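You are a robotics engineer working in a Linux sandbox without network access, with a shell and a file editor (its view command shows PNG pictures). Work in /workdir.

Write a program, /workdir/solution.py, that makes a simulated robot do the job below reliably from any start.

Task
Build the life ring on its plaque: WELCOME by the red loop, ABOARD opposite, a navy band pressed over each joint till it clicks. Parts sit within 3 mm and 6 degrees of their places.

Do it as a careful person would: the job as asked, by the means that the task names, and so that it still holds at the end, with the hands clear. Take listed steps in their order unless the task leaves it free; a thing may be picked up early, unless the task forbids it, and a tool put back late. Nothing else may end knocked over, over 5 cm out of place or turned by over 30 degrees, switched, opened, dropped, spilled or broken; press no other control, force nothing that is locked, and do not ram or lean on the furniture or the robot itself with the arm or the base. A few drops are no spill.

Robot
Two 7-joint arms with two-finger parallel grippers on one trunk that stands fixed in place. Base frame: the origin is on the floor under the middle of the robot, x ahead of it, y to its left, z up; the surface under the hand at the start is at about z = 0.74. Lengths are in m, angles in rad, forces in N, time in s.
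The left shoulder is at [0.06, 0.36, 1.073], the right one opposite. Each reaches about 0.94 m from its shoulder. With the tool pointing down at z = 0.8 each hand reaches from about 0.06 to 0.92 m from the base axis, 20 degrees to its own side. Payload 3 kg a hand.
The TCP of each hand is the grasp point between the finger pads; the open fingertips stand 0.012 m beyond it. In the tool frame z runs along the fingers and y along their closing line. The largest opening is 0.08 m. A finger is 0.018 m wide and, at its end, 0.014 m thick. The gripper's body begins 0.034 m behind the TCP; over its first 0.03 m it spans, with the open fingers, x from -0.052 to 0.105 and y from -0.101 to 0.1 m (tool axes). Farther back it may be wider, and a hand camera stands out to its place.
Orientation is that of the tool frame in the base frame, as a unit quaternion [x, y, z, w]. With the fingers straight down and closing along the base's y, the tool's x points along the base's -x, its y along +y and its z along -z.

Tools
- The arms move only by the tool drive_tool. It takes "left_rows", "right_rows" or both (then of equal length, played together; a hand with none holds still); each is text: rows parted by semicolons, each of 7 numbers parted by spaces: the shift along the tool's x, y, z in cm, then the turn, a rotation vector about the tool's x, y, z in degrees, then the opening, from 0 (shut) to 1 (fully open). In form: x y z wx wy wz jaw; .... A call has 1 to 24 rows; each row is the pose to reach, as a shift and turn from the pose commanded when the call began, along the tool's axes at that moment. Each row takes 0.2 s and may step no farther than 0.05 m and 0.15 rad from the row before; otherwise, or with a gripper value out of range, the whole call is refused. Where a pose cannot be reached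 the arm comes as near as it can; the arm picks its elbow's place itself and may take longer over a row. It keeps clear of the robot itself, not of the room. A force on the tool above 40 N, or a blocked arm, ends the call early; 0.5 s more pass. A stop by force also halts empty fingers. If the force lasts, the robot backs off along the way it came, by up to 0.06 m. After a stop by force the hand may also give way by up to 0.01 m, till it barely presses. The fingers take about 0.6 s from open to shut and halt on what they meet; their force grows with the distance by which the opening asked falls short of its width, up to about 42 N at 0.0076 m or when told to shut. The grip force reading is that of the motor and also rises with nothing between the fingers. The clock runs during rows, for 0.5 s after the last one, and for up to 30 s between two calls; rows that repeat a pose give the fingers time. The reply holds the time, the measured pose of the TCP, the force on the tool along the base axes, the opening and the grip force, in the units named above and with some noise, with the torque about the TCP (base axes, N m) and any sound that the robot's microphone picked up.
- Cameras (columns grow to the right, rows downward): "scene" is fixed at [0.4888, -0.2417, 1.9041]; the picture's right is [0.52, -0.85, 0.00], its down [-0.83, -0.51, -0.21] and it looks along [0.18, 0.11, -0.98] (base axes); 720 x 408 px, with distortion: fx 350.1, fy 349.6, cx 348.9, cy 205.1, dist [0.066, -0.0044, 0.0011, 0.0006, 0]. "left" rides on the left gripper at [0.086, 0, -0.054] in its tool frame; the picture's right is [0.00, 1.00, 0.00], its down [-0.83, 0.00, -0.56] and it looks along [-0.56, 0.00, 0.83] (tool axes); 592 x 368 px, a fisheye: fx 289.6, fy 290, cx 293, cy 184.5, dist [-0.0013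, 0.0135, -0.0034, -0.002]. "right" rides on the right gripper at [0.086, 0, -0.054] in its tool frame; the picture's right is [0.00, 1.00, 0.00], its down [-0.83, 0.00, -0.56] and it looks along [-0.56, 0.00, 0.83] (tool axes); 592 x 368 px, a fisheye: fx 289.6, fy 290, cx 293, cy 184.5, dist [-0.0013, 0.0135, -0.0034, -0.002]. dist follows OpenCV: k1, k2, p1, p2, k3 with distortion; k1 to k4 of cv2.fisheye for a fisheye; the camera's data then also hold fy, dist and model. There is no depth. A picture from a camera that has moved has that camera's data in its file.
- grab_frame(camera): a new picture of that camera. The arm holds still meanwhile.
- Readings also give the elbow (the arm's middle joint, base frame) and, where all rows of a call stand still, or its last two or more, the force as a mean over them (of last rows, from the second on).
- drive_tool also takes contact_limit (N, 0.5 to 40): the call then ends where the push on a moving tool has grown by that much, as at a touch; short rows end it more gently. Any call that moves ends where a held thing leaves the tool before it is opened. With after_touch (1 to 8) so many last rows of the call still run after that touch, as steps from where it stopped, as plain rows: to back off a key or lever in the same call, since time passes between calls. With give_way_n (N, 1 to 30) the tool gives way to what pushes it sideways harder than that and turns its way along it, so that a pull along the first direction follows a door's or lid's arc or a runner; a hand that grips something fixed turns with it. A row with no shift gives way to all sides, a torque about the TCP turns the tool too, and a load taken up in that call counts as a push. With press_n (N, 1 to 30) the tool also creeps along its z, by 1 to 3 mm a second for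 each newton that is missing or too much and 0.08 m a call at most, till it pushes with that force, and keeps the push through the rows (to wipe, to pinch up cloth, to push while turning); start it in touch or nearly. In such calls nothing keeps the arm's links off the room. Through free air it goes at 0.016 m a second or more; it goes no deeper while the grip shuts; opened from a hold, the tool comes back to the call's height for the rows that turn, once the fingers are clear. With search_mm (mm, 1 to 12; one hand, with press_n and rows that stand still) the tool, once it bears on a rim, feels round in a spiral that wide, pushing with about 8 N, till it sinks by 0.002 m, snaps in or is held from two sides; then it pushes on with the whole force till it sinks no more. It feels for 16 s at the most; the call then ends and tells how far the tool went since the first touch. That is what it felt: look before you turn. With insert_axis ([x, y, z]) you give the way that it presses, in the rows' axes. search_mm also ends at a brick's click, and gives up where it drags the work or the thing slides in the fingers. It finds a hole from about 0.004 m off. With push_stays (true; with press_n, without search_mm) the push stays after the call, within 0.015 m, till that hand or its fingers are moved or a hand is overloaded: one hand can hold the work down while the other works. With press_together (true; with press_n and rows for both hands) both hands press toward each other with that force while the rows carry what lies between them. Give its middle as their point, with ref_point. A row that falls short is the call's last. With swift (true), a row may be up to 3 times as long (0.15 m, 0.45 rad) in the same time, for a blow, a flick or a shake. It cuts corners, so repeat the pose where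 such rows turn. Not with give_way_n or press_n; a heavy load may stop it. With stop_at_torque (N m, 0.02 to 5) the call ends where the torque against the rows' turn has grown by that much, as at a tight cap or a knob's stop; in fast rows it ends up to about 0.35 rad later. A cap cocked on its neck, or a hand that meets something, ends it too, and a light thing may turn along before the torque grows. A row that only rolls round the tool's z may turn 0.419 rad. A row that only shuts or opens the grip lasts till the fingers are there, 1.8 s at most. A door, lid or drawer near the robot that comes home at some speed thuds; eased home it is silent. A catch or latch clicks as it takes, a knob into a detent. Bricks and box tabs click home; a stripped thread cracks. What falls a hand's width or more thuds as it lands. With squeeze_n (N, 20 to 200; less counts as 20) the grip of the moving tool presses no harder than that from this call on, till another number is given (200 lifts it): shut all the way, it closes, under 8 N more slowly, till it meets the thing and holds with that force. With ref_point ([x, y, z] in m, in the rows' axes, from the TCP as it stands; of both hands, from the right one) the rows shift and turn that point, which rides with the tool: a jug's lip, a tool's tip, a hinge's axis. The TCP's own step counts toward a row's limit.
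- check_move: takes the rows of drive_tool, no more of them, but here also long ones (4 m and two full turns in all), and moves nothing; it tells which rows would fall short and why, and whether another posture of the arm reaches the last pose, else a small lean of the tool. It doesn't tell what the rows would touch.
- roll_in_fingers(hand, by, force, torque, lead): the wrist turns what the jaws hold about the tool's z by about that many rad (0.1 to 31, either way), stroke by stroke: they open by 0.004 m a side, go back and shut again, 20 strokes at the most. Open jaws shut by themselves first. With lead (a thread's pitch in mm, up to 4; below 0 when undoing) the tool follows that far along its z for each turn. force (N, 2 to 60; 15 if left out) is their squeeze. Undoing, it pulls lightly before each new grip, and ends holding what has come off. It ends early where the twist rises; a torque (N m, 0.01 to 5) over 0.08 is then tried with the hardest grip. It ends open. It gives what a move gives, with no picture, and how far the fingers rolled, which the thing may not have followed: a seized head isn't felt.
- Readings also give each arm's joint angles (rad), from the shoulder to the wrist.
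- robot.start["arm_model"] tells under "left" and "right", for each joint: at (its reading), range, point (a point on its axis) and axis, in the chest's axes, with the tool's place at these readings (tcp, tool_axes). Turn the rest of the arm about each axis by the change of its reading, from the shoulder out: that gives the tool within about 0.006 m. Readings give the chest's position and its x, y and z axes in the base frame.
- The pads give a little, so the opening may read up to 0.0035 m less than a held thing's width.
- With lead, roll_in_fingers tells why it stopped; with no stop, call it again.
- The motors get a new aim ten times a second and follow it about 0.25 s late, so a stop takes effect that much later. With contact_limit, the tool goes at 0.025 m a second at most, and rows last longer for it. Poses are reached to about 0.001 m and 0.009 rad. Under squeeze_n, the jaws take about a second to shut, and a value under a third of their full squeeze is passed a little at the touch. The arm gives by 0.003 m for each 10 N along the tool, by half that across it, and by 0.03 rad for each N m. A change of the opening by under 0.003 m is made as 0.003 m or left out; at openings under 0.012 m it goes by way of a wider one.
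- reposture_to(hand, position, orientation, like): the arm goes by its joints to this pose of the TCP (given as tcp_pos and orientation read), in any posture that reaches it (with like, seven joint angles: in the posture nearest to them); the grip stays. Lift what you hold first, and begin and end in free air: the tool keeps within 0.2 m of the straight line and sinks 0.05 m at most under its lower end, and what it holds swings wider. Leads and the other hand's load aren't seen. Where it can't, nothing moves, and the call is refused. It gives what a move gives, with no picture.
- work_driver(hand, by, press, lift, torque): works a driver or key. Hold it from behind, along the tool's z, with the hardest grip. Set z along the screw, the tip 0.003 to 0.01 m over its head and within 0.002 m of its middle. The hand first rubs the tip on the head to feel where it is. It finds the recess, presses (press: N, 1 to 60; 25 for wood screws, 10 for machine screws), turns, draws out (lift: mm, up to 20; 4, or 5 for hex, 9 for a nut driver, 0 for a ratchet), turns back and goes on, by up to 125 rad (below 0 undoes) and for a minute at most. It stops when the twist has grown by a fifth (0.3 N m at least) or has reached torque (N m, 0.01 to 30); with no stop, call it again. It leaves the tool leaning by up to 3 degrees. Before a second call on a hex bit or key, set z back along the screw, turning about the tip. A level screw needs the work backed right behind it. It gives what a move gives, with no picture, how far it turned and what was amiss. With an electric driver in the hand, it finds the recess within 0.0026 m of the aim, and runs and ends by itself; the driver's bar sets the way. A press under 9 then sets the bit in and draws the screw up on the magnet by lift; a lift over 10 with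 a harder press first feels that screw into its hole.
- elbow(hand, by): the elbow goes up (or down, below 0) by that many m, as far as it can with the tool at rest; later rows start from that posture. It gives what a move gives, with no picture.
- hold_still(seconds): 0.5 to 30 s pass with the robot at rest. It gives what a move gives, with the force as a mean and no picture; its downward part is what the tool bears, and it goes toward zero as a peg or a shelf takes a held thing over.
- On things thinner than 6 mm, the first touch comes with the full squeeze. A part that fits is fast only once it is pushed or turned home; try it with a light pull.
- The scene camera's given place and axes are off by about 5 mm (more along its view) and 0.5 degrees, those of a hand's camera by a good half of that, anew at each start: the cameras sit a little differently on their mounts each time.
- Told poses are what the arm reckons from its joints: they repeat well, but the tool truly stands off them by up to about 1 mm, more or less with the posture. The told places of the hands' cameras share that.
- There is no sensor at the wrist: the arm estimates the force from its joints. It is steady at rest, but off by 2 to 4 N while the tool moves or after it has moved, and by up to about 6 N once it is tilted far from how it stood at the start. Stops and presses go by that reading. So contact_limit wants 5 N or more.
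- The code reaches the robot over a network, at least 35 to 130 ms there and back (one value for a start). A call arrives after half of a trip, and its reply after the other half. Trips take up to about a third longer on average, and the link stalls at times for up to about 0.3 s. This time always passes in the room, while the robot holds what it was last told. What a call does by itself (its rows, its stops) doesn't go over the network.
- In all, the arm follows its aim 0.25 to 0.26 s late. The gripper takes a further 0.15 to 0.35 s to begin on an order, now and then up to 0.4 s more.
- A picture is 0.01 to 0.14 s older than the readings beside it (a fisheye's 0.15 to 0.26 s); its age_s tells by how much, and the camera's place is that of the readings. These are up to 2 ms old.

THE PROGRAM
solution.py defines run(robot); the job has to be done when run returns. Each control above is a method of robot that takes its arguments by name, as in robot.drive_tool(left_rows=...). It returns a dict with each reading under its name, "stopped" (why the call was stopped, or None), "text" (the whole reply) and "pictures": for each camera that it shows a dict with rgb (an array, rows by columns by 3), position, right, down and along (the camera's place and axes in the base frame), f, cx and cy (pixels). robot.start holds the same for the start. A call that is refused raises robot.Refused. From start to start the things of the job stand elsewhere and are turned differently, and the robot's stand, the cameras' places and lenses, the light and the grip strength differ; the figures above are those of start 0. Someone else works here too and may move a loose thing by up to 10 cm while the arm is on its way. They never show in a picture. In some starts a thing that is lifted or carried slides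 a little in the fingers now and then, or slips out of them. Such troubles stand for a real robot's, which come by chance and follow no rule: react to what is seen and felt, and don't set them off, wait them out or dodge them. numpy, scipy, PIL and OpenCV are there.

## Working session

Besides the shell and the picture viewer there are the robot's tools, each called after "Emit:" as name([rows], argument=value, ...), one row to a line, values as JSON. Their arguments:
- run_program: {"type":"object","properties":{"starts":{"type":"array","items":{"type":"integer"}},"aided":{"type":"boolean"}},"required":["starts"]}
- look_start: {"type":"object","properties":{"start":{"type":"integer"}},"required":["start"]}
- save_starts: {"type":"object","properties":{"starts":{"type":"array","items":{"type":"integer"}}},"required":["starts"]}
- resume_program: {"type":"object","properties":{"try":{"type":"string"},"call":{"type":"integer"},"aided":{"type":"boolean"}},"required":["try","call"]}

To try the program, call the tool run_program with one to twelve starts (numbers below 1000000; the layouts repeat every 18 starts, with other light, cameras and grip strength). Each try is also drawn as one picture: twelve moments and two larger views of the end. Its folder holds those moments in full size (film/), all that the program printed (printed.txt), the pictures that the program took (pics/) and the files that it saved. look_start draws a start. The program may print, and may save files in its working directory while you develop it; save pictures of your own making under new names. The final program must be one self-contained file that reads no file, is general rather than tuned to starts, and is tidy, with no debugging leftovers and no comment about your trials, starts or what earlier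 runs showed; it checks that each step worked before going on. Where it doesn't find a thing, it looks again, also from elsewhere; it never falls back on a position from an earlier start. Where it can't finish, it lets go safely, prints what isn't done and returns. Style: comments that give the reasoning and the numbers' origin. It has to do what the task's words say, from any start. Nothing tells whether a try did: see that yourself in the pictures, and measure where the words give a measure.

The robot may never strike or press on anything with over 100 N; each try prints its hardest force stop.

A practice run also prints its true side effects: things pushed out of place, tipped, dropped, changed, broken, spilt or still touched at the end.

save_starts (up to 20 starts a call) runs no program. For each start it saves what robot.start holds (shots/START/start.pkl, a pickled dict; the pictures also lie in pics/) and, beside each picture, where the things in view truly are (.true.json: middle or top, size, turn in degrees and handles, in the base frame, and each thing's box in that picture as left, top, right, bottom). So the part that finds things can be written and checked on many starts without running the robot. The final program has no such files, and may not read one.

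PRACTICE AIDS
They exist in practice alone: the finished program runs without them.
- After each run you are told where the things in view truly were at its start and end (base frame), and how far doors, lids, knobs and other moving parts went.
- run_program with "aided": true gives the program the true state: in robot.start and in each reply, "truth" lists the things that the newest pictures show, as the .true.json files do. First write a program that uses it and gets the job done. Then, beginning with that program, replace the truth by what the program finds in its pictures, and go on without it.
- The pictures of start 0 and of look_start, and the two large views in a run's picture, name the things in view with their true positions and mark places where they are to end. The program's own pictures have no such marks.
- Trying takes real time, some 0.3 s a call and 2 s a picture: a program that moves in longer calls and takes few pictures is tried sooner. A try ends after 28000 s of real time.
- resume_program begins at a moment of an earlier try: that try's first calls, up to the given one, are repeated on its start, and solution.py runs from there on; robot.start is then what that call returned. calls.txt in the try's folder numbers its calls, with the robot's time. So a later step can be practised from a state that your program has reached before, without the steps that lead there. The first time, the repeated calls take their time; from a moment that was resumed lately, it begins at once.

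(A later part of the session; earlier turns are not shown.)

```bash
cd /workdir; cat dev/p6_*.py
```

```text
# --------------------------------------------------------------------------------------
# Planning
# --------------------------------------------------------------------------------------

Slot = collections.namedtuple("Slot", "name shape degrees")
Grasp = collections.namedtuple("Grasp", "cost pose shut opening true")

# The order is the leaflet's; the angles count from the red loop.
SLOTS = [Slot("WELCOME quarter", QUARTER, 0), Slot("ABOARD quarter", QUARTER, 180),
         *(Slot("plain quarter", QUARTER, degrees) for degrees in (90, 270)),
         *(Slot("band", BAND, degrees) for degrees in (45, 135, 225, 315))]

PINCH_DEPTH = 9 * MM        # the pads pinch 3 mm short of their ends, 12 mm past the TCP
PINCH_HEIGHT = 10 * MM      # the parts' sides are upright for their lowest 11 mm only
HOVER = 0.07                # from this far back the camera has the part in mid picture
APART = 0.13            # this far back from where they meet, the hands can swing past each other
CARRY = 0.045               # a part's foot over the plaque's face: 13 mm over a seated band
LIFT = shift(z=CARRY)
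MARGIN = 2.5 * MM           # what the hand keeps from things; they are measured to 1 mm


def make_grasp(base, width, cost=0.0, pitch=0, roll=0, twist=0, offset=0):
    """pose: the open hand in the thing's frame; shut: the same once the jaws have centred and
    squared the thing; true: good for fitting. Angles are in degrees, the offset is in mm.
    A pitch over 0 raises the camera, so it costs less."""
    cost += max(pitch / 15, -pitch / 9) + abs(roll) / 4 + abs(twist) / 7 + abs(offset) / 5
    askew = turn(z=twist * DEG) @ turn(y=pitch * DEG) @ turn(x=roll * DEG)
    opening = width + (16 + 0.5 * abs(roll) + 0.7 * abs(twist) + 2 * abs(offset)) * MM
    return Grasp(cost, base @ askew @ shift(0, offset * MM, -PINCH_DEPTH),
                 base @ turn(y=pitch * DEG) @ shift(z=-PINCH_DEPTH),
                 min(opening, FULL_OPENING), cost < 2)


def crosswise(height):
    return [tool_at((0, 0, height), yaw * DEG) for yaw in (-90, 90)]


def on_arc(degrees):
    """From a quarter's frame to a like frame that far along it."""
    return shift(-RING_RADIUS) @ along_ring(degrees)


def quarter_grasps():
    """Far away the hand has to lean outward: a place near the end and a twist let it do so
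    by pitch, which keeps both fingers low. An offset lets a jaw draw the part off the wall,
    and a pinch 10 mm higher clears the plaque's edge. From below, only the ends are taken,
    to leave room for the other hand."""
    asides = (0, 0), (0, -13), (0, 13), (-14, 0), (14, 0), (-28, 0), (28, 0)
    for angle, (twist, offset), higher in itertools.product(
            (0, -8, 8, -18, 18, -28, 28, -37, 37), asides, (0, 1.5, 4, 10)):
        bow = 0.006 * twist ** 2 * MM      # twisted jaws meet the arc's inner side first
        bases = crosswise(PINCH_HEIGHT + higher * MM)
        if abs(angle) > 25 and higher < 5:
            bases += [turn(x=np.pi) @ base for base in crosswise((higher - 8) * MM)]
        for base, pitch, roll in itertools.product(
                on_arc(angle) @ shift(-bow) @ bases, range(-24, 49, 12), range(-18, 19, 9)):
            if abs(roll) <= 9 * higher:      # else the lower finger is in the ground
                yield make_grasp(base, QUARTER.width, 0.5 * higher + abs(angle) / 10,
                                 pitch, roll, twist, offset)


def band_grasps():
    """Across its legs, from any side since it may have tipped over; or along its crown."""
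    for higher, aside, pitch, roll in itertools.product(
            (0, 1.5, 4), (0, -5, 5, -9, 9), range(-170, 181, 10), (0, -9, 9)):
        for base in crosswise(PINCH_HEIGHT + higher * MM):
            yield make_grasp(shift(y=aside * MM) @ base, BAND.width, 0.3 * higher + abs(aside) / 4,
                             pitch, roll)
    for yaw, pitch, twist in itertools.product((0, np.pi), range(-20, 51, 10), (0, -20, 20)):
        yield make_grasp(tool_at((0, 0, 24 * MM), yaw), 26 * MM, 2, pitch, 0, twist)


@functools.cache
def grasps_of(shape):
    """Ways to take a part, best first."""
    grasps = quarter_grasps() if shape is QUARTER else band_grasps()
    return sorted(grasps, key=lambda grasp: grasp.cost)


def hand_corners(opening):
    return np.concatenate([corners(box) for box in hand_boxes(opening)])


def ways_down(shape, hand, may_lie):
    """How a part can be set on level ground with the hand in this pose to it: pairs of its
    pose when let go and at rest. Both fingers are kept equally low, so a part that is askew in
    them settles when let go. A band rights itself from up to 34 degrees; 15 are used."""
    tips = (0, -90, 90) if shape is BAND else (0, 180)
    ways = []
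    for tip in tips if may_lie else tips[:1]:
        at_rest = turn(x=tip * DEG)
        closing = (at_rest @ hand)[:3, 1]
        level = unit(closing * (1, 1, 0))
        for slant in (0, -8, 8, -15, 15):
            let_go = turn(*level * slant * DEG) @ turn(*swing(closing, level)) @ at_rest
            poses = [shift(z=-apply(pose, shape.cloud)[:, 2].min()) @ pose for pose in (let_go, at_rest)]
            if apply(poses[0] @ hand, hand_corners(FULL_OPENING)[16:])[:, 2].min() > 6 * MM:
                ways.append(poses)
                break
    return ways


class Room:
    """What is known to stand where, and which moves keep clear of it."""

    def __init__(self, arms):
        self.arms = arms
        self.table = 0.74       # as stated; measured once the plaque has been found
        self.wall, self.leaflet, self.near_corner = shift(y=9), shift(x=9), None      # not yet seen
        self.boards, self.plaque, self.loose, self.filled = [], None, [], []

    @property
    def open_slots(self):
        return [slot for slot in SLOTS if slot not in self.filled]

    @property
    def seated(self):
        return [Thing(slot.name, slot.shape, self.seats(slot)[0]) for slot in self.filled]

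    def seats(self, slot, plaque=None):
        """Where a part has to end; a band fits either way round."""
        seat = (self.plaque.pose if plaque is None else plaque) @ along_ring(slot.degrees)
        return [seat, seat @ turn(z=np.pi)] if slot.shape is BAND else [seat]

    def seat_under(self, part, slots):
        """The slot and seat number into which a part has fallen, or None. A band can lie
        some way along the ring."""
        for slot in slots:
            for number, seat in enumerate(self.seats(slot)):
                if np.all(abs(offset_of(inv(seat) @ part.pose)) < (0.005, 0.012, 0.004, 0.2, 0.2, 0.25)):
                    return slot, number
        return None

    def parts(self, but=None):
        return [part for part in self.loose + self.seated if part is not but]

    def on_table(self, points, margin):
        """Whether points lie that far within the table's edges and not behind the leaflet."""
        points = np.insert(points[..., :2], 2, self.table, axis=-1)
        by_leaflet = apply(inv(self.leaflet), points)
        return (np.all(points[..., :2] > self.near_corner + margin, axis=-1)
                & (apply(inv(self.wall), points)[..., 1] < -margin)
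                & ((by_leaflet[..., 0] < -0.012) | (abs(by_leaflet[..., 1]) > LEAFLET_WIDTH / 2 + 0.012)))

    def cloud(self, but=None, plaque=True):
        """Points on all that stands on the table. The leaflet and the boards are found
        to about 0.01 m only, and are made that much larger."""
        half = LEAFLET_WIDTH / 2 + 0.01
        sheet = np.mgrid[0:1, -half:half:56j, 0:LEAFLET_HEIGHT:38j].reshape(3, -1).T
        x, y = BOARD_DEPTH / 2 + 0.005, BOARD_WIDTH / 2 + 0.005
        board = np.mgrid[-x:x:30j, -y:y:38j, 0:1].reshape(3, -1).T + UP * BOARD_THICKNESS
        things = [part for part in self.loose if part is not but]
        if plaque and self.plaque:
            things += [self.plaque, *self.seated]
        return np.concatenate([apply(self.leaflet @ shift(-0.01) @ turn(y=LEAFLET_LEAN), sheet),
                               *(apply(pose, board) for pose in self.boards),
                               *(thing.cloud for thing in things)])

    def clearance(self, tools, opening, cloud, load=None):
        """The least gap between the hand (with its load) and the room, at each of these poses."""
        boxes, points, gaps = hand_boxes(opening), hand_corners(opening), []
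        if load:
            points = np.r_[points, load.cloud]
        for tool in tools:
            outline = apply(tool, points)
            least = min(outline[:, 2].min() - self.table, -apply(inv(self.wall), outline)[:, 1].max())
            near = np.all((cloud > outline.min(axis=0) - 0.03) & (cloud < outline.max(axis=0) + 0.03), 1)
            if near.any():
                local = apply(inv(tool), cloud[near])
                outside = np.maximum(boxes[..., 0] - local[:, None], local[:, None] - boxes[..., 1])
                least = min(least, norm(np.maximum(outside, 0), axis=2).min())
                if load:
                    least = min(least, cKDTree(load.cloud).query(local)[0].min())
            gaps.append(least)
        return np.array(gaps)

    def links_clear(self, arm, joints, slack=0.0):
        """Whether the arm's links keep off the wall and the leaflet in these postures."""
        _, balls = arm.model.bodies(joints)
        clear = apply(inv(self.wall), balls)[..., 1] < -0.065 + slack
        sheet = apply(inv(self.leaflet @ turn(y=LEAFLET_LEAN) @ shift(z=LEAFLET_HEIGHT / 2)), balls)
        outside = np.maximum(abs(sheet) - (0, LEAFLET_WIDTH / 2, LEAFLET_HEIGHT / 2), 0)
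        return np.all(clear & (norm(outside, axis=2) > 0.08 - slack), axis=1)

    def postures(self, arm, groups):
        """For each group of poses that are to be driven between: the joints at its first pose,
        with the elbow leaning so that all of them are in reach (NaN if they are not)."""
        groups = np.array(groups)
        result = np.full((len(groups), 7), np.nan)
        for swivel in (-0.1, -0.35, -0.6, 0.15):
            wanting = np.flatnonzero(np.isnan(result[:, 0]))
            if len(wanting):
                joints, good = arm.model.solve(groups[wanting].reshape(-1, 4, 4), swivel)
                good = (good & self.links_clear(arm, joints)).reshape(len(wanting), -1).all(axis=1)
                joints = joints.reshape(len(wanting), -1, 7)
                good &= np.ptp(joints, axis=1).max(axis=1) < 0.9      # no flip on the way
                result[wanting[good]] = joints[good, 0]
        return result

    def route(self, arm, goal, joints):
        """Stops (pose, joints) between which the arm can swing by its joints to the goal.
        Detours draw both ends toward a free place in front of the shoulder."""
        hub = np.array([0.55, 0.2 * arm.model.outward, self.table + 0.15])
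        cloud = self.cloud()

        def drawn_in(pose, share):
            return shift(*np.maximum(hub - pose[:3, 3], (-1, -1, 0)) * share) @ pose

        def free(first, last):
            count = int(abs(last - first).max() / 0.05) + 4
            way = np.linspace(first, last, count)
            gaps = self.clearance(arm.model.bodies(way)[0], arm.width, cloud, arm.load)
            # 12 mm on the way, for the model's error, or as much as the ends allow.
            needed = min(12 * MM, gaps[0] - 3 * MM, gaps[-1] - 3 * MM)
            return gaps.min() > needed and self.links_clear(arm, way[2:], slack=0.015).all()

        for shares in sorted(itertools.product((0, 0.25, 0.55, 1), repeat=2), key=sum):
            poses = [drawn_in(pose, share) for pose, share in zip((arm.pose, goal), shares) if share]
            stops = [(pose, self.postures(arm, [[pose]])[0]) for pose in poses] + [(goal, joints)]
            way = [arm.joints] + [posture for _, posture in stops]
            if np.isfinite(way).all() and all(map(free, way, way[1:])):
                return stops
        raise Setback(f"the {arm.side} arm has no free way")

    def workable(self, arm, pose, grasps, cloud, then=LIFT, margin=MARGIN):
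        """Yields the grasps, in their order, with which the arm can take a thing in that
        pose and then shift it so, each with the joints for hovering over it."""
        grasps = [grasp for grasp in grasps if pose[2] @ grasp.pose[:, 2] < -np.cos(55 * DEG)]
        for batch in (grasps[i:i + 100] for i in range(0, len(grasps), 100)):
            tools = pose @ np.array([grasp.pose for grasp in batch])
            groups = np.stack([tools @ shift(z=-HOVER), tools @ shift(z=-0.02), tools, then @ tools], 1)
            for grasp, group, joints in zip(batch, groups, self.postures(arm, groups)):
                gaps = (self.clearance([tool], grasp.opening, cloud)[0] for tool in group[2::-1])
                if np.isfinite(joints[0]) and all(room > margin for room in gaps):
                    yield grasp, joints

    def seat_for(self, arm, part, slots, grasp):
        """The slot nearest to the part that the arm can fill with this grasp:
        (slot, number of its seat), or None. The seat that twists the wrist least is taken."""
        cloud = self.cloud(but=part, plaque=False)
        for slot in sorted(slots, key=lambda slot: gap(self.seats(slot)[0], part.pose)[0]):
            twists = {number: abs(joints[6] - arm.model.limits[6].mean())
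                      for number, seat in enumerate(self.seats(slot))
                      for _, joints in self.workable(arm, seat, [grasp], cloud)}
            if twists:
                return slot, min(twists, key=twists.get)
        return None

    def direct_grasp(self, arm, part, slots):
        """The best grasp that serves both for taking the part and for fitting it, or None."""
        grasps = [grasp for grasp in grasps_of(part.shape) if grasp.true]
        return next((grasp for grasp, _ in self.workable(arm, part.pose, grasps, self.cloud())
                     if self.seat_for(arm, part, slots, grasp)), None)

    def fetching_grasp(self, arm, part):
        """The best grasp for taking the part and setting it down upright, or else at least
        somewhere free; None if there is none."""
        makeshift = None
        for grasp, _ in self.workable(arm, part.pose, grasps_of(part.shape), self.cloud()):
            if part.upturned or ways_down(part.shape, grasp.shut, may_lie=False):
                return grasp
            makeshift = makeshift or grasp
        return makeshift

    def way_out(self, arm, part):
        """For a part that the fingers cannot get around: a touch on its top with the shut
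        fingers, the joints for hovering there, and a step into more room. Or None."""
        points, cloud = part.cloud, self.cloud(but=part)
        top = points[np.argmax(points[:, 2] - 0.3 * norm(points - points.mean(axis=0), axis=1))]
        touches = [Grasp(0, inv(part.pose) @ tool_at(top, yaw * DEG) @ turn(y=pitch * DEG)
                         @ shift(z=-0.022), None, 0, False)      # the tips 10 mm short of it
                   for pitch in (0, 15, 30) for yaw in range(0, 360, 15)]
        touch, joints = next(self.workable(arm, part.pose, touches, self.cloud()), (None, None))
        around = cKDTree(cloud[cloud[:, 2] > points[:, 2].min() + 4 * MM, :2])

        def merit(step):
            way = points + np.linspace(0.2, 1, 5)[:, None, None] * step
            gaps = np.minimum(around.query(way[..., :2])[0], -apply(inv(self.wall), way)[..., 1])
            beyond = max(norm((top + step - arm.model.shoulder)[:2]) - EASY_REACH, 0)
            fits = self.on_table(way, 0).all()
            return np.log(np.minimum(gaps.min(axis=1), 0.1) + 2 * MM).mean() - 40 * beyond + 9 * fits

        steps = np.insert(arc((0, 0), 0.035, 0, 345, 24), 2, 0, axis=1)
        return touch and (touch, joints, max(steps, key=merit))

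    def resting_place(self, arm, slots):
        """Where to set the held part down so that it can be taken anew for fitting:
        (the hand's pose, joints above that, the part as it will rest)."""
        load, hand, cloud = arm.load, inv(arm.load.pose), self.cloud()
        around, side = cKDTree(cloud[:, :2]), arm.model.outward
        spots = [frame((x, y * side, self.table), (0, 0, yaw * DEG)) for x in (0.55, 0.5, 0.46, 0.42)
                 for y in (0.26, 0.33, 0.18, 0.1) for yaw in range(0, 360, 30)]
        makeshift = None
        for let_go, at_rest in ways_down(load.shape, hand, may_lie=True):
            clouds = [apply(spot @ at_rest, load.shape.cloud) for spot in spots]
            free = [spot for spot, points in zip(spots, clouds) if self.on_table(points, 0.04).all()
                    and around.query(points[:, :2])[0].min() > 0.035]      # room for a finger
            free.sort(key=lambda spot: np.dot((8, 1), gap(spot @ let_go @ hand, arm.pose)))
            for spot in free:
                tool, part = spot @ let_go @ hand, load.at(spot @ at_rest)
                group = [shift(z=CARRY) @ tool, tool @ shift(z=-HOVER), shift(z=0.01) @ tool]
                joints = self.postures(arm, [group])[0]
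                if np.isfinite(joints[0]) and self.clearance(group, FULL_OPENING, cloud).min() > MARGIN:
                    if not slots or at_rest[2, 2] < 0.5 or self.direct_grasp(arm, part, slots):
                        return tool, joints, part
                    makeshift = makeshift or (tool, joints, part)
        if not makeshift:
            raise Setback(f"there is no place to set the {load.name} down")
        return makeshift

    def meeting(self, giver, taker):
        """How a quarter held from below can change hands, the hands level and facing each
        other in front of the robot: (its pose, the taker's grasp, each arm's joints APART)."""
        hand = inv(giver.load.pose)
        bases = on_arc(-8 * np.sign(hand[1, 3])) @ crosswise(PINCH_HEIGHT)
        options = []
        for x, yaw, spin, base in itertools.product((0.55, 0.47), (0, -20, 20), range(0, 360, 45), bases):
            pose = (frame((x, 0, self.table + 0.2), (0, 0, yaw * DEG))
                    @ turn(x=giver.model.outward * np.pi / 2) @ turn(z=spin * DEG))
            options.append((pose, make_grasp(base, QUARTER.width)))
        joints, spare = [], np.inf
        for arm, tools in ((giver, [pose @ hand for pose, _ in options]),
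                           (taker, [pose @ grasp.pose for pose, grasp in options])):
            joints.append(self.postures(arm, [[tool @ shift(z=-APART), tool] for tool in tools]))
            spare = np.minimum(spare, abs(joints[-1][..., None] - arm.model.limits).min(axis=(1, 2)))
        if np.isnan(spare).all():
            raise Setback("the hands cannot meet")
        best = np.nanargmax(spare)
        return *options[best], joints[0][best], joints[1][best]

    def plaque_can_slide(self, goal):
        """Whether the plaque can slide to that pose without coming within 6 mm of anything."""
        around = cKDTree(self.cloud(plaque=False)[:, :2])
        rim = PLAQUE.cloud[norm(PLAQUE.cloud[:, :2], axis=1) > 0.12]
        way = [apply(pose, rim)[:, :2] for pose in between(self.plaque.pose, goal, 8)]
        gaps = [around.query(points)[0].min() for points in way]
        return min(gaps) >= min(6 * MM, gaps[0] - MM) and self.on_table(way[-1], 0).all()

    def handy_plaque_pose(self):
        """The nearest pose of the plaque in which either hand can fill each open slot from
        straight above, with its elbow well bent (it feels forces poorly when stretched)."""
        steps = sorted(0.02 * np.mgrid[-13:6, -7:8].reshape(2, -1).T, key=norm)[1:]
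        goals = filter(self.plaque_can_slide, (shift(*step) @ self.plaque.pose for step in steps))
        cloud, most, best = self.cloud(plaque=False), -1, None
        for goal in itertools.chain([self.plaque.pose], goals):
            served, reach = 0, EASY_REACH + (0.01 if best is None else 0)      # no slide for a trifle
            for arm, slot in itertools.product(self.arms, self.open_slots):
                seat = self.seats(slot, goal)[0]
                if norm((seat[:3, 3] - arm.model.shoulder)[:2]) < reach:
                    grasps = grasps_of(slot.shape)[:2]
                    tools = [seat @ grasp.pose for grasp in grasps]
                    served += self.clearance(tools, grasps[0].opening, cloud).max() > 2 * MARGIN
            if served > most:
                most, best = served, goal
            if served == 2 * len(self.open_slots):
                break
        return best

    def plaque_hold(self, goal):
        """An arm and a grasp for sliding the plaque: on a seated quarter or across two free pegs."""
        covered = [slot.degrees for slot in self.filled if slot.shape is QUARTER]
        holds = [(along_ring(degrees) @ base, QUARTER.width)
                 for degrees in covered if degrees for base in crosswise(PINCH_HEIGHT + 2 * MM)]
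        for degrees, spread in zip(range(0, 360, 90), np.array(PEG_SPREAD) * DEG):
            width = 2 * (RING_RADIUS * np.sin(spread) + PEG_RADIUS)
            if degrees not in covered and width < FULL_OPENING - 3 * MARGIN:
                middle = (RING_RADIUS * np.cos(spread), 0, 7.5 * MM)
                holds += [(turn(z=degrees * DEG) @ tool_at(middle, yaw), width) for yaw in (0, np.pi)]
        grasps = [make_grasp(base, width, pitch=pitch) for pitch in (0, 10) for base, width in holds]
        start, options = self.plaque.pose, []
        for arm in self.arms:
            for grasp, _ in self.workable(arm, start, grasps, self.cloud(), goal @ inv(start)):
                way = [pose @ grasp.pose for pose in between(start, goal, 5)]
                if self.clearance(way, grasp.opening, self.cloud(plaque=False)).min() > MARGIN:
                    reach = max(norm(tool[:3, 3] - arm.model.shoulder) for tool in way)
                    options.append((grasp.cost + 10 * reach, arm, grasp))
        if not options:
            raise Setback("the plaque offers no hold within reach")
        return min(options, key=lambda option: option[0])[1:]
```

```bash
cd /workdir; cat dev/p7_*.py | head -260
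```

```text
# --------------------------------------------------------------------------------------
# The job
# --------------------------------------------------------------------------------------

TOUCH = 7           # N; the force estimate wanders by up to 4 N in motion
SEATING_FORCE = 10  # N; a quarter slides onto its pegs freely
CLICK_FORCE = 30    # N; push fits want up to 24 N, and the estimate may be 6 N off
TOLERANCE = 3 * MM, 6 * DEG
MAX_SETBACKS = 7    # over any one part


class Job:
    def __init__(self, robot):
        readings = dict(robot.start)
        self.arms = [Arm(robot, side, readings) for side in ("left", "right")]
        self.room = Room(self.arms)
        self.home = None        # where the plaque stood before the robot first slid it
        self.surveys = 0

    # ---- moving ----

    def travel(self, arm, goal, joints=None):
        if joints is None:
            joints = self.room.postures(arm, [[goal]])[0]
        for pose, posture in self.room.route(arm, goal, joints):
            if not arm.swing_to(pose, posture):
                raise Setback(f"the {arm.side} arm was stopped on its way")

    def park(self, arm):
        """Back and high, out of the other arm's way; from there the camera sees its half."""
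        goal = tool_at((0.42, 0.33 * arm.model.outward, 1.03))
        if gap(arm.pose, goal)[0] > 0.01:
            self.travel(arm, goal)

    def make_way_for(self, arm):
        for other in self.arms:
            if other is not arm:
                self.park(other)

    @staticmethod
    def feel_to(arm, goal):
        """Slides until something is touched; tells whether the goal was reached. A first
        stop can come from the force estimate alone, so it is tried once more from there."""
        for _ in range(2):
            if arm.slide(goal, contact_limit=TOUCH) or gap(arm.pose, goal)[0] < 1.5 * MM:
                return True
        return False

    # ---- looking ----

    def look_at(self, arm, place, yaw=0.0, pitch=0.0, distance=0.11):
        """A picture with that place in its middle, from as near that as the arm can come."""
        self.make_way_for(arm)
        away = unit((place - arm.model.shoulder) * (1, 1, 0))
        aim = tool_at(place, np.arctan2(away[1], away[0]) + yaw * arm.model.outward)
        poses = [shift(*back * (0.4 * UP - away)) @ aim @ turn(y=pitch) @ shift(z=-distance)
                 for back in np.arange(0, 0.25, 0.03)]
        gaps = self.room.clearance(poses, arm.width, self.room.cloud())
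        for pose, joints, room in zip(poses, self.room.postures(arm, [[p] for p in poses]), gaps):
            if np.isfinite(joints[0]) and room > 0.025:
                self.travel(arm, pose, joints)
                arm.wait()
                return [arm.look()]
        return []

    def overlook(self):
        """Pictures of the whole table from the height at which the hands start. Each survey
        stands and turns a little differently, so that a finger never hides the same spot."""
        back, twist = 0.04 * (self.surveys % 3), 0.25 * (0, 1, -1, 2)[self.surveys % 4]
        self.surveys += 1
        views = []
        for arm in sorted(self.arms, key=lambda arm: -arm.pose[0, 3]):
            self.make_way_for(arm)
            side = arm.model.outward
            for x, y, yaw in ((0.60, 0.10, -0.3), (0.70, 0.24, 0.9), (0.70, 0.34, -0.4)):
                self.travel(arm, tool_at((x - back, y * side, 1.0), (yaw + twist) * side))
                arm.wait()
                views.append(arm.look())
            self.park(arm)
            arm.wait()
            views.append(arm.look())
        return views

    def calibrate(self, arm):
        """Corrects the camera's mount: the plaque has to be in one place from all sides.
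        Turns about the tool show the error across it, pitches the error along it."""
        plaque = self.room.plaque
        views = [view for yaw, pitch in ((1.3, 0), (0, 0.45), (-1.3, -0.25), (-2.8, 0))
                 for view in self.look_at(arm, plaque.place, yaw, pitch)]
        plaque, score = fit(plaque, views, self.room.seated, FLAT, (14, 12, 9, 6, 4, 3, 2), True)
        if score < FOUND:
            arm.mount = np.eye(4)
            raise Setback("the plaque is not where it was seen")
        arm.calibrated = True
        self.room.plaque, self.room.table = plaque, plaque.place[2] - PLAQUE_THICKNESS
        return views

    def survey(self):
        room, views = self.room, self.overlook()
        room.wall, room.leaflet = find_wall(views, room.table), find_leaflet(views, room.table)
        room.near_corner = find_table_edges(views, room.table)
        room.boards, room.loose = find_boards(views, room.table), []
        plaque, score = find_plaque(views, room.table, room.filled)
        if score < FOUND:
            raise Setback("the plaque was not found")
        room.plaque = plaque
        for arm in self.arms:
            if not arm.calibrated:
                views += self.calibrate(arm)
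        for shape, find in ((QUARTER, find_quarters), (BAND, find_bands)):
            wanted = [slot.name for slot in room.open_slots if slot.shape is shape]
            parts, total = self.find_parts(shape, find, views), len(room.loose) + len(wanted)
            while len(room.loose) < total and (part := next(parts, None)):
                listed = sum(other.name == part.name for other in room.loose)
                if part.name == UPTURNED or listed < wanted.count(part.name):
                    room.loose.append(part)

    def find_parts(self, shape, find, views):
        """Yields loose parts of one shape, the clearest first. Those that have fallen into a
        slot or onto something come later, and what is doubtful gets a closer look last."""
        room, doubtful = self.room, []

        def search(height, around=np.inf):
            area = room.on_table(GRID, -0.03) & (norm(GRID - room.plaque.place[:2], axis=2) < around)
            return find(views, room.table + height, area, room.parts())

        def searches():
            yield search(0)
            near = nearest_views(views, room.plaque.place)
            yield [self.sight_seat(slot, near) for slot in room.open_slots if slot.shape is shape]
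            # On the pegs, on the ring, against the rim; then on another loose part.
            yield from (search(height, 0.2) for height in (0.02, 0.04, 0))
            yield search(0.025)

        def is_new(part):
            return all(gap(part.pose, other.pose)[0] > 0.022
                       for other in room.parts() if other.shape is shape)

        def ranked(fits):
            return (result for result in sorted(fits, key=lambda result: -result[1])
                    if result[1] > FAINT and is_new(result[0]))

        def named(part, pictures):
            return Thing(read_quarter(part, pictures), shape, part.pose) if shape is QUARTER else part

        for fits in searches():
            doubtful += [result for result in fits if result[1] <= SURE]
            yield from (named(part, views) for part, score in ranked(fits) if score > SURE)
        for part, _ in itertools.islice(ranked(doubtful), 5):
            arm = min(self.arms, key=lambda arm: norm(arm.model.shoulder - part.place))
            close = self.look_at(arm, part.place) + self.look_at(arm, part.place, -1.4) or views
            level = part.at(frame(part.place, (0, 0, yaw_of(part.pose))))
            part, score = refit([part, level], close, room.parts(), [LOOSE])
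            if score > FOUND and is_new(part):
                yield named(part, close)

    def sight(self, thing, views, doubt, hiding=()):
        """Measures a thing anew near where it was."""
        if not views:
            raise Setback(f"no camera can come near the {thing.name}")
        others = [*self.room.parts(but=thing), *hiding]
        measured, score = refit([thing], views, others, [doubt])
        if score < FOUND:
            raise Setback(f"the {thing.name} is not where it was seen")
        thing.pose = measured.pose

    def sight_load(self, arm, view):
        """Measures how the part sits in the fingers, and returns it in the base frame.
        It may have slid along its own arc, or swung about the line between the pads."""
        load, pinch = arm.load, shift(z=PINCH_DEPTH)
        if not arm.holding:
            raise Setback(f"the {load.name} has left the fingers")
        guesses = [load.at(arm.pose @ pinch @ turn(y=swung * DEG) @ inv(pinch) @ load.pose
                           @ on_arc(slid))
                   for swung in (0, -20, 20) for slid in (0, -7, 7)]
        others = self.room.seated if load.shape is BAND else ()
        held, score = refit(guesses, [view], others, [HELD, LOOSE])
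        if score < FOUND:
            raise Setback(f"the {held.name} has shifted in the fingers")
        arm.load = held.at(inv(arm.pose) @ held.pose)
        return held

    def sight_seat(self, slot, views):
        """The part in that slot as these pictures show it, and its score."""
        seat = self.room.seats(slot)[0]
        others = [part for part in self.room.parts() if gap(part.pose, seat)[0] > 0.01]
        return fit(Thing(slot.name, slot.shape, seat), views, others, SEATED, (7, 5, 3, 2))

    def check_seats(self, slots, views):
        """Measures these parts against the plaque, and reopens the slot of any that is gone
        (the bare place scores up to 0.4) or out of tolerance."""
        room = self.room
        self.sight(room.plaque, views, FLAT)
        for slot in slots:
            part, score = self.sight_seat(slot, views)
            astray = np.any(np.greater(gap(part.pose, room.seats(slot)[0]), TOLERANCE))
            if score < 0.5 or (astray and score > FOUND):
                room.filled.remove(slot)
                raise Setback(f"the {slot.name} does not sit in its place")

    def inspect(self):
        """Checks all that has been fitted, from three sides."""
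        place = self.room.plaque.place
        arm = min(self.arms, key=lambda arm: norm(arm.pose[:3, 3] - place))
        arm.set_jaw(FULL_OPENING)
        views = [view for yaw in (1.2, -0.5, -2.2) for view in self.look_at(arm, place, yaw, 0, 0.15)]
        self.check_seats(list(self.room.filled), views)

    # ---- handling ----

    def take_hold(self, arm, thing, grasp, then=LIFT):
        """Measures the thing from above and again from close by, then shuts the jaws on it.
        Returns False if those closer looks call for another grasp."""
        room = self.room

        def posture():
            ways = room.workable(arm, thing.pose, [grasp], room.cloud(), then, MARGIN / 3)
            return next(ways, (None, None))[1]

        self.make_way_for(arm)
        arm.set_jaw(grasp.opening)
        self.travel(arm, thing.pose @ grasp.pose @ shift(z=-HOVER), posture())
        arm.wait()
        views = [arm.look()]
        self.sight(thing, views, FLAT if thing is room.plaque else LOOSE)
        if thing.shape is QUARTER and read_quarter(thing, views) != thing.name:
            raise Setback(f"from close by, this is not the {thing.name}")
        if posture() is None:
            return False
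        arrived = self.feel_to(arm, thing.pose @ grasp.pose @ shift(z=-HOVER / 2))
        self.sight(thing, [arm.look()], FLAT if thing is room.plaque else LOOSE)
        if not (arrived and self.feel_to(arm, thing.pose @ grasp.pose)):
            raise Setback(f"the hand met something on its way to the {thing.name}")
        arm.set_jaw(0)
        if not arm.holding:
            raise Setback(f"the fingers missed the {thing.name}")
        return True

    def lift(self, arm):
        lowest = apply(arm.pose, arm.load.cloud)[:, 2].min()
        arm.rise(max(self.room.plaque.place[2] + CARRY - lowest, 0.03))
        self.sight_load(arm, arm.look())

    @staticmethod
    def let_go(arm):
        arm.set_jaw(min(arm.width + 0.014, FULL_OPENING))
        arm.load = None
        arm.slide(arm.pose @ shift(z=-HOVER))

    def turn_over(self, giver):
        """Passes a quarter held from below to the other hand, which takes it from its top."""
        taker = next(arm for arm in self.arms if arm is not giver)
        pose, grasp, giver_joints, taker_joints = self.room.meeting(giver, taker)
        part, giving = giver.load.at(pose), pose @ inv(giver.load.pose)
        apart = {taker: pose @ grasp.pose @ shift(z=-APART), giver: giving @ shift(z=-APART)}
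        self.travel(giver, apart[giver], giver_joints)
        self.travel(taker, apart[taker], taker_joints)
        try:
            taker.set_jaw(grasp.opening)
            taker.slide(pose @ grasp.pose @ shift(z=-HOVER))
```

```bash
cd /workdir; cat dev/p7_*.py | tail -n +261; cat dev/rec.py dev/drop.py dev/ed.py
```

```text
            giver.slide(giving)
            views = [taker.look()]
            self.sight(part, views, LOOSE)
            if self.feel_to(taker, part.pose @ grasp.pose):
                taker.set_jaw(0)
            if not taker.holding:
                raise Setback("the quarter did not change hands")
            taker.load = Thing(read_quarter(part, views), QUARTER, inv(grasp.shut))
            self.let_go(giver)
        finally:
            for arm, tool in apart.items():
                arm.slide(tool)
        self.sight_load(taker, taker.look())
        self.set_down(taker, [slot for slot in self.room.open_slots if slot.name == taker.load.name])

    def set_down(self, arm, slots=()):
        self.make_way_for(arm)
        tool, joints, part = self.room.resting_place(arm, slots)
        self.travel(arm, shift(z=CARRY) @ tool, joints)
        arm.slide(tool, contact_limit=TOUCH)
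        self.let_go(arm)
        self.room.loose.append(part)

    def drag_clear(self, arm, part, touch, joints, step):
        """Draws a part along under the fingertips, whose rubber grips better than the ground."""
        self.make_way_for(arm)
        arm.set_jaw(0)
        self.travel(arm, part.pose @ touch.pose @ shift(z=-HOVER), joints)
        arm.wait()
        self.sight(part, [arm.look()], LOOSE)
        self.feel_to(arm, part.pose @ touch.pose)
        arm.rise(-0.016, speed=0.008, contact_limit=TOUCH)
        arm.slide(shift(*step) @ arm.pose, contact_limit=2 * TOUCH)
        arm.slide(arm.pose @ shift(z=-HOVER))
        part.pose = shift(*step) @ part.pose
        self.sight(part, [arm.look()], LOOSE)

    def slide_plaque(self, goal):
        """Slides the plaque toward a pose. Round pegs roll between the pads by about a degree
        a centimetre and would drop out after 0.1 m, so one hold serves for 0.06 m at most."""
        plaque = self.room.plaque
        self.home = plaque.pose if self.home is None else self.home
        goal = between(plaque.pose, goal, int(gap(plaque.pose, goal)[0] / 0.061) + 2)[1]
        arm, grasp = self.room.plaque_hold(goal)
        move = goal @ inv(plaque.pose)
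        if self.take_hold(arm, plaque, grasp, move):
            hold = inv(arm.pose) @ plaque.pose
            arm.slide(move @ arm.pose, speed=0.04)
            plaque.pose = frame((arm.pose @ hold)[:3, 3], rotvec_of(goal))
            self.let_go(arm)
            self.sight(plaque, [arm.look()], FLAT)

    def sight_over_plaque(self, arm):
        """Part and plaque are measured in one picture, so the errors of camera and arm cancel."""
        view = arm.look()
        self.sight(self.room.plaque, [view], FLAT, [self.sight_load(arm, view)])

    def lower_into(self, arm, slot, number):
        """Brings the held part down to its seat; the pegs allow 0.8 mm."""
        room = self.room

        def over_seat(height):
            return room.seats(slot)[number] @ shift(z=height) @ inv(arm.load.pose)

        def posture():
            way = [over_seat(CARRY), over_seat(0), over_seat(0) @ shift(z=-HOVER)]
            joints = room.postures(arm, [way])[0]
            gaps = room.clearance(way, arm.width, room.cloud(plaque=False))
            if np.isnan(joints[0]) or gaps.min() < MM:
                raise Setback(f"the {slot.name} cannot be fitted as it sits in the fingers")
            return joints

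        self.travel(arm, over_seat(CARRY), posture())
        arm.wait()
        self.sight_over_plaque(arm)
        posture()
        arm.slide(over_seat(0.035))        # lined up while still over its neighbours
        for attempt in range(4):
            arm.slide(over_seat(PEG_HEIGHT + 5 * MM), contact_limit=TOUCH)
            self.sight_over_plaque(arm)
            posture()
            arm.slide(over_seat(PEG_HEIGHT + 3 * MM), contact_limit=TOUCH)
            if not arm.slide(over_seat(0), contact_limit=TOUCH) and attempt >= 2 and arm.holding:
                arm.push(SEATING_FORCE, search_mm=3)        # sight alone has failed twice
            if arm.clicked or (arm.holding and (arm.pose - over_seat(0))[2, 3] < PEG_HEIGHT / 3):
                return
        raise Setback(f"the {slot.name} does not go down into its place")

    def press_with_fingertips(self, arm, slot):
        """For a band that slid up between the pads: shut fingers push on its crown."""
        seat = self.room.seats(slot)[0]
        arm.set_jaw(0)
        arm.slide(tool_at(seat[:3, 3] + 0.06 * UP, yaw_of(arm.pose)))
        arm.rise(-0.018, contact_limit=TOUCH)        # tips 12 mm long, crown 32 mm high
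        arm.push(CLICK_FORCE)
        arm.rise(0.045)
        arm.set_jaw(FULL_OPENING)

    def press_home(self, arm, slot):
        arm.push(CLICK_FORCE if slot.shape is BAND else SEATING_FORCE)
        self.let_go(arm)
        if slot.shape is BAND and not arm.clicked:
            self.press_with_fingertips(arm, slot)

    def fit_part(self, arm, slot, number):
        self.lower_into(arm, slot, number)
        self.press_home(arm, slot)
        if slot.shape is BAND and not arm.clicked:
            raise Setback("the band did not click")
        self.room.filled.append(slot)
        self.check_seats([slot], [arm.look()])

    def fit_in_place(self, arm, slot, number):
        """For a part that has fallen into its slot. A band may have clicked as the fingers shut
        over it, and would bring the ring along if lifted. So it is only lined up and pressed;
        if it then stays silent, it was fast already."""
        self.sight_over_plaque(arm)
        arm.slide(self.room.seats(slot)[number] @ inv(arm.load.pose), contact_limit=TOUCH)
        self.press_home(arm, slot)
        self.room.filled.append(slot)
        self.check_seats([slot], [arm.look()])

    def next_part(self):
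        """Takes a part that is due and fits it; or, where no one grasp serves for both, sets it
        down in front of the robot for the next round. What has fallen on the plaque goes first."""
        room, due = self.room, self.room.open_slots[0].name
        fallen = [part for part in room.loose if part.name == UPTURNED
                  or norm((part.cloud - room.plaque.place)[:, :2], axis=1).min() < PLAQUE_RADIUS]
        parts = fallen or [part for part in room.loose if part.name == due]
        if not parts:
            raise Setback(f"no loose {due} was found")
        if not fallen and (goal := room.handy_plaque_pose()) is not room.plaque.pose:
            self.slide_plaque(goal)
            return
        slots = [slot for slot in room.open_slots if slot.name == due]
        pairs = sorted(itertools.product(self.arms, parts),
                       key=lambda pair: norm(pair[1].place - pair[0].model.shoulder))
        plans = itertools.chain(
            ((arm, part, room.direct_grasp(arm, part, slots)) for arm, part in pairs if part.name == due),
            ((arm, part, room.fetching_grasp(arm, part)) for arm, part in pairs))
        arm, part, grasp = next((plan for plan in plans if plan[2]), (None,) * 3)
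        if not grasp:
            for arm, part in pairs:
                if way := room.way_out(arm, part):
                    self.drag_clear(arm, part, *way)
                    return
            raise Setback(f"the {parts[0].name} lies where no hand can take it")
        if self.take_hold(arm, part, grasp):
            room.loose.remove(part)
            arm.load, arm.clicked = part.at(inv(grasp.shut)), False
            slots = slots if part.name == due else []
            if seat := room.seat_under(part, slots):
                self.fit_in_place(arm, *seat)
                return
            self.lift(arm)
            if part.name == UPTURNED:
                self.turn_over(arm)
            elif grasp.true and (seat := room.seat_for(arm, part, slots, grasp)):
                self.fit_part(arm, *seat)
            else:
                self.set_down(arm, slots)

    # ---- the whole ----

    def fit_all(self, shape):
        for _ in range(30):      # a few slides of the plaque; four parts, each taken up a few times
            if all(slot.shape is not shape for slot in self.room.open_slots):
                return
            self.next_part()
        raise Setback("the parts keep being set down without being fitted")

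    def put_plaque_back(self):
        """To where it stood, or as near there as it can come without touching anything."""
        room = self.room
        for _ in range(0 if self.home is None else 8):
            goals = filter(room.plaque_can_slide, between(self.home, room.plaque.pose, 12))
            goal = next(goals, room.plaque.pose)
            if gap(goal, room.plaque.pose)[0] < 0.01:
                return
            self.slide_plaque(goal)

    def build(self):
        """Does what is still to do, from whatever state things are in."""
        room = self.room
        self.free_hands()
        self.survey()
        self.fit_all(QUARTER)
        if len(room.filled) == 4:      # the bands lock the quarters, so these are checked first
            self.inspect()
        self.fit_all(BAND)
        self.put_plaque_back()
        self.inspect()

    def free_hands(self):
        for arm in self.arms:
            low = self.room.table + 0.085 - arm.pose[2, 3]      # under the height for carrying
            if arm.load and arm.holding:
                arm.rise(max(low, 0))
                self.set_down(arm)
            elif low > 0:
                self.let_go(arm)
            arm.load = None
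            arm.set_jaw(FULL_OPENING)

    def stand_clear(self):
        """Ends with empty hands, parked. A part with no better place is put down where it is."""
        with contextlib.suppress(Setback):
            self.free_hands()
        for arm in sorted(self.arms, key=lambda arm: arm.pose[2, 3]):
            with contextlib.suppress(Setback):
                if arm.load:
                    arm.rise(self.room.table - arm.pose[2, 3], contact_limit=TOUCH)
                    self.let_go(arm)
                self.park(arm)


def run(robot):
    job, trouble = Job(robot), None
    setbacks = collections.Counter()      # by how many parts had been fitted
    while max(setbacks.values(), default=0) < MAX_SETBACKS:
        try:
            job.build()
            trouble = None
            break
        except Setback as setback:
            trouble = str(setback)
            setbacks[len(job.room.filled)] += 1
            print(f"Looking again: {trouble}.")
    job.stand_clear()
    if trouble:
        missing = [f"{slot.name} at {slot.degrees} degrees" for slot in job.room.open_slots]
        print(f"Not done: {', '.join(missing) or 'putting the plaque back and the last check'}"
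              f" ({trouble}).")
    else:
        print("The life ring is built: all four bands clicked and all parts were seen in place.")


# ---- dev recorder ----
import pickle as _pickle, builtins as _b
_tr=open('trace.txt','w')
def print(*a):
    t=' '.join(map(str,a)); _tr.write(t+'\n'); _tr.flush()
    if t[0] not in ' [': _b.print(t)
class _Rec:
    def __init__(s, robot):
        s._r=robot; s.start=robot.start; s.Refused=robot.Refused; s._f=open('log.pkl','wb'); s._put('start',{},robot.start); s.truth=robot.start.get('truth'); s.clock=0; s.n=0
    def _put(s,name,kw,rep):
        if isinstance(rep,dict):
            rep=dict(rep); rep['pictures']={c:{**p,'rgb':cv2.imencode('.png',p['rgb'])[1]} for c,p in rep.get('pictures',{}).items()}
        _pickle.dump((name,kw,rep),s._f); s._f.flush()
    def __getattr__(s,name):
        def f(**kw):
            s.n+=1
            try: rep=getattr(s._r,name)(**kw)
            except s.Refused as e: s._put(name,kw,str(e)); print('  [refused]',name,e); raise
            s._put(name,kw,rep); s.clock=rep.get('clock',s.clock)
            if rep.get('pictures'): s.truth=rep.get('truth')
            ex={k:str(v)[:90] for k,v in rep.items() if k not in s.start and not any(w in k for w in ('allow','mean','so far','stopped','taken'))}
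            if ex or rep['stopped']: print('  [%d %.0fs %s]'%(s.n,s.clock,name),(rep['stopped'] or '').replace('the force on the tool changed by as much as was asked','TOUCH').split('; the commanded')[0][:140],ex or '')
            return rep
        return f
_run=run
def run(robot):
    _run(_Rec(robot))
def _trace():
    import time
    P=lambda T:'%s %s'%(np.round(T[:3,3]*1000,1).tolist(),np.round(np.r_[np.arcsin(T[2,:2]),yaw_of(T)]/DEG,1).tolist())
    global refit
    rf=refit
    def refit(things,views,others,doubts):
        thing,doubt=things[0],doubts[0]
        t,s=rf(things,views,others,doubts); d=offset_of(inv(thing.pose)@t.pose)*np.repeat([1000,1/DEG],3)
        print('    refit %s%s %.2f d=%s'%(thing.name[:7],'(held)' if doubt is HELD else '',s,np.round(d,1).tolist()), P(t.pose) if doubt is LOOSE else ''); return t,s
    global fit
    ft=fit
    def fit(thing,views,others=(),doubt=LOOSE,*a,**k):
        t,s=ft(thing,views,others,doubt,*a,**k)
        if doubt is SEATED: g=gap(t.pose,thing.pose); print('    seat %s n%d %.2f %.1fmm %.1fdeg'%(thing.name[:7],len(views),s,g[0]/MM,g[1]/DEG))
        return t,s
    def wrapm(name,after=None):
        f=getattr(Job,name)
        def g(self,*a,**k):
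            r=self.arms[0].robot
            if not after: print('[%d %.0fs] %s'%(r.n,r.clock,name),*[getattr(x,'side',None) or getattr(x,'name',None) or ((P(x) if name=='slide_plaque' else '') if isinstance(x,np.ndarray) else 'cost %.1f'%x.cost if isinstance(x,Grasp) else '') for x in a],*[x.degrees for x in a if isinstance(x,Slot)])
            out=f(self,*a,**k)
            if after: print('[%d %.0fs] %s ->'%(r.n,r.clock,name),after(self,out,*a))
            return out
        setattr(Job,name,g)
    for n in ('take_hold','set_down','slide_plaque','fit_part','fit_in_place','turn_over','drag_clear'): wrapm(n)
    wrapm('calibrate',lambda s,o,a:'%s n%d mount %s plaque %s'%(a.side,len(o),np.round(offset_of(a.mount)*1000,1).tolist(),P(s.room.plaque.pose)))
    wrapm('survey',lambda s,o:'; '.join(t.name[:2]+P(t.pose) for t in s.room.loose))
_trace()


# ---- dev only: let parts fall on purpose to practise the recovery ----
def _drops():
    fp=Job.fit_part; done=collections.Counter()
    def fit_part(self,arm,slot,number):
        key=len(self.room.filled); rng=np.random.default_rng(int(abs(self.room.plaque.place[0]*1e7))+key)
        if done[key]<1:
            done[key]+=1
            goal=self.room.seats(slot)[number]@shift(z=CARRY)@inv(arm.load.pose); d=gap(arm.pose,goal)[0]
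            back=rng.uniform(0,0.2) if rng.random()<0.8 else rng.uniform(0,0.01)
            T=between(goal,arm.pose,1001)[int(min(back/d,1)*1000)]; q=self.room.postures(arm,[[T]])[0]
            if np.isfinite(q[0]):
                self.travel(arm,T,q); arm.set_jaw(0.06); arm.wait(); arm.look()
                print('[drop]',slot.name,round(back,3),[(t['name'][:7],t['centre'],t['yaw'],t['tilt']) for t in arm.robot.truth or [] if norm((np.array(t['centre'])-T[:3,3])[:2])<0.06 and ('band' in t['name'])==(slot.shape is BAND) and 'plaque' not in t['name']])
                raise Setback('DROP '+slot.name)
        return fp(self,arm,slot,number)
    Job.fit_part=fit_part
_drops()
import glob
def sub(f,a,b):
    f=glob.glob('/workdir/dev/'+f+'*.py')[0]; s=open(f).read(); assert s.count(a)==1,(f,s.count(a),a); open(f,'w').write(s.replace(a,b))
def between(f,a,b,new):
    f=glob.glob('/workdir/dev/'+f+'*.py')[0]; s=open(f).read(); i=s.index(a); j=s.index(b,i) if b else len(s); open(f,'w').write(s[:i]+new+s[j:])
```

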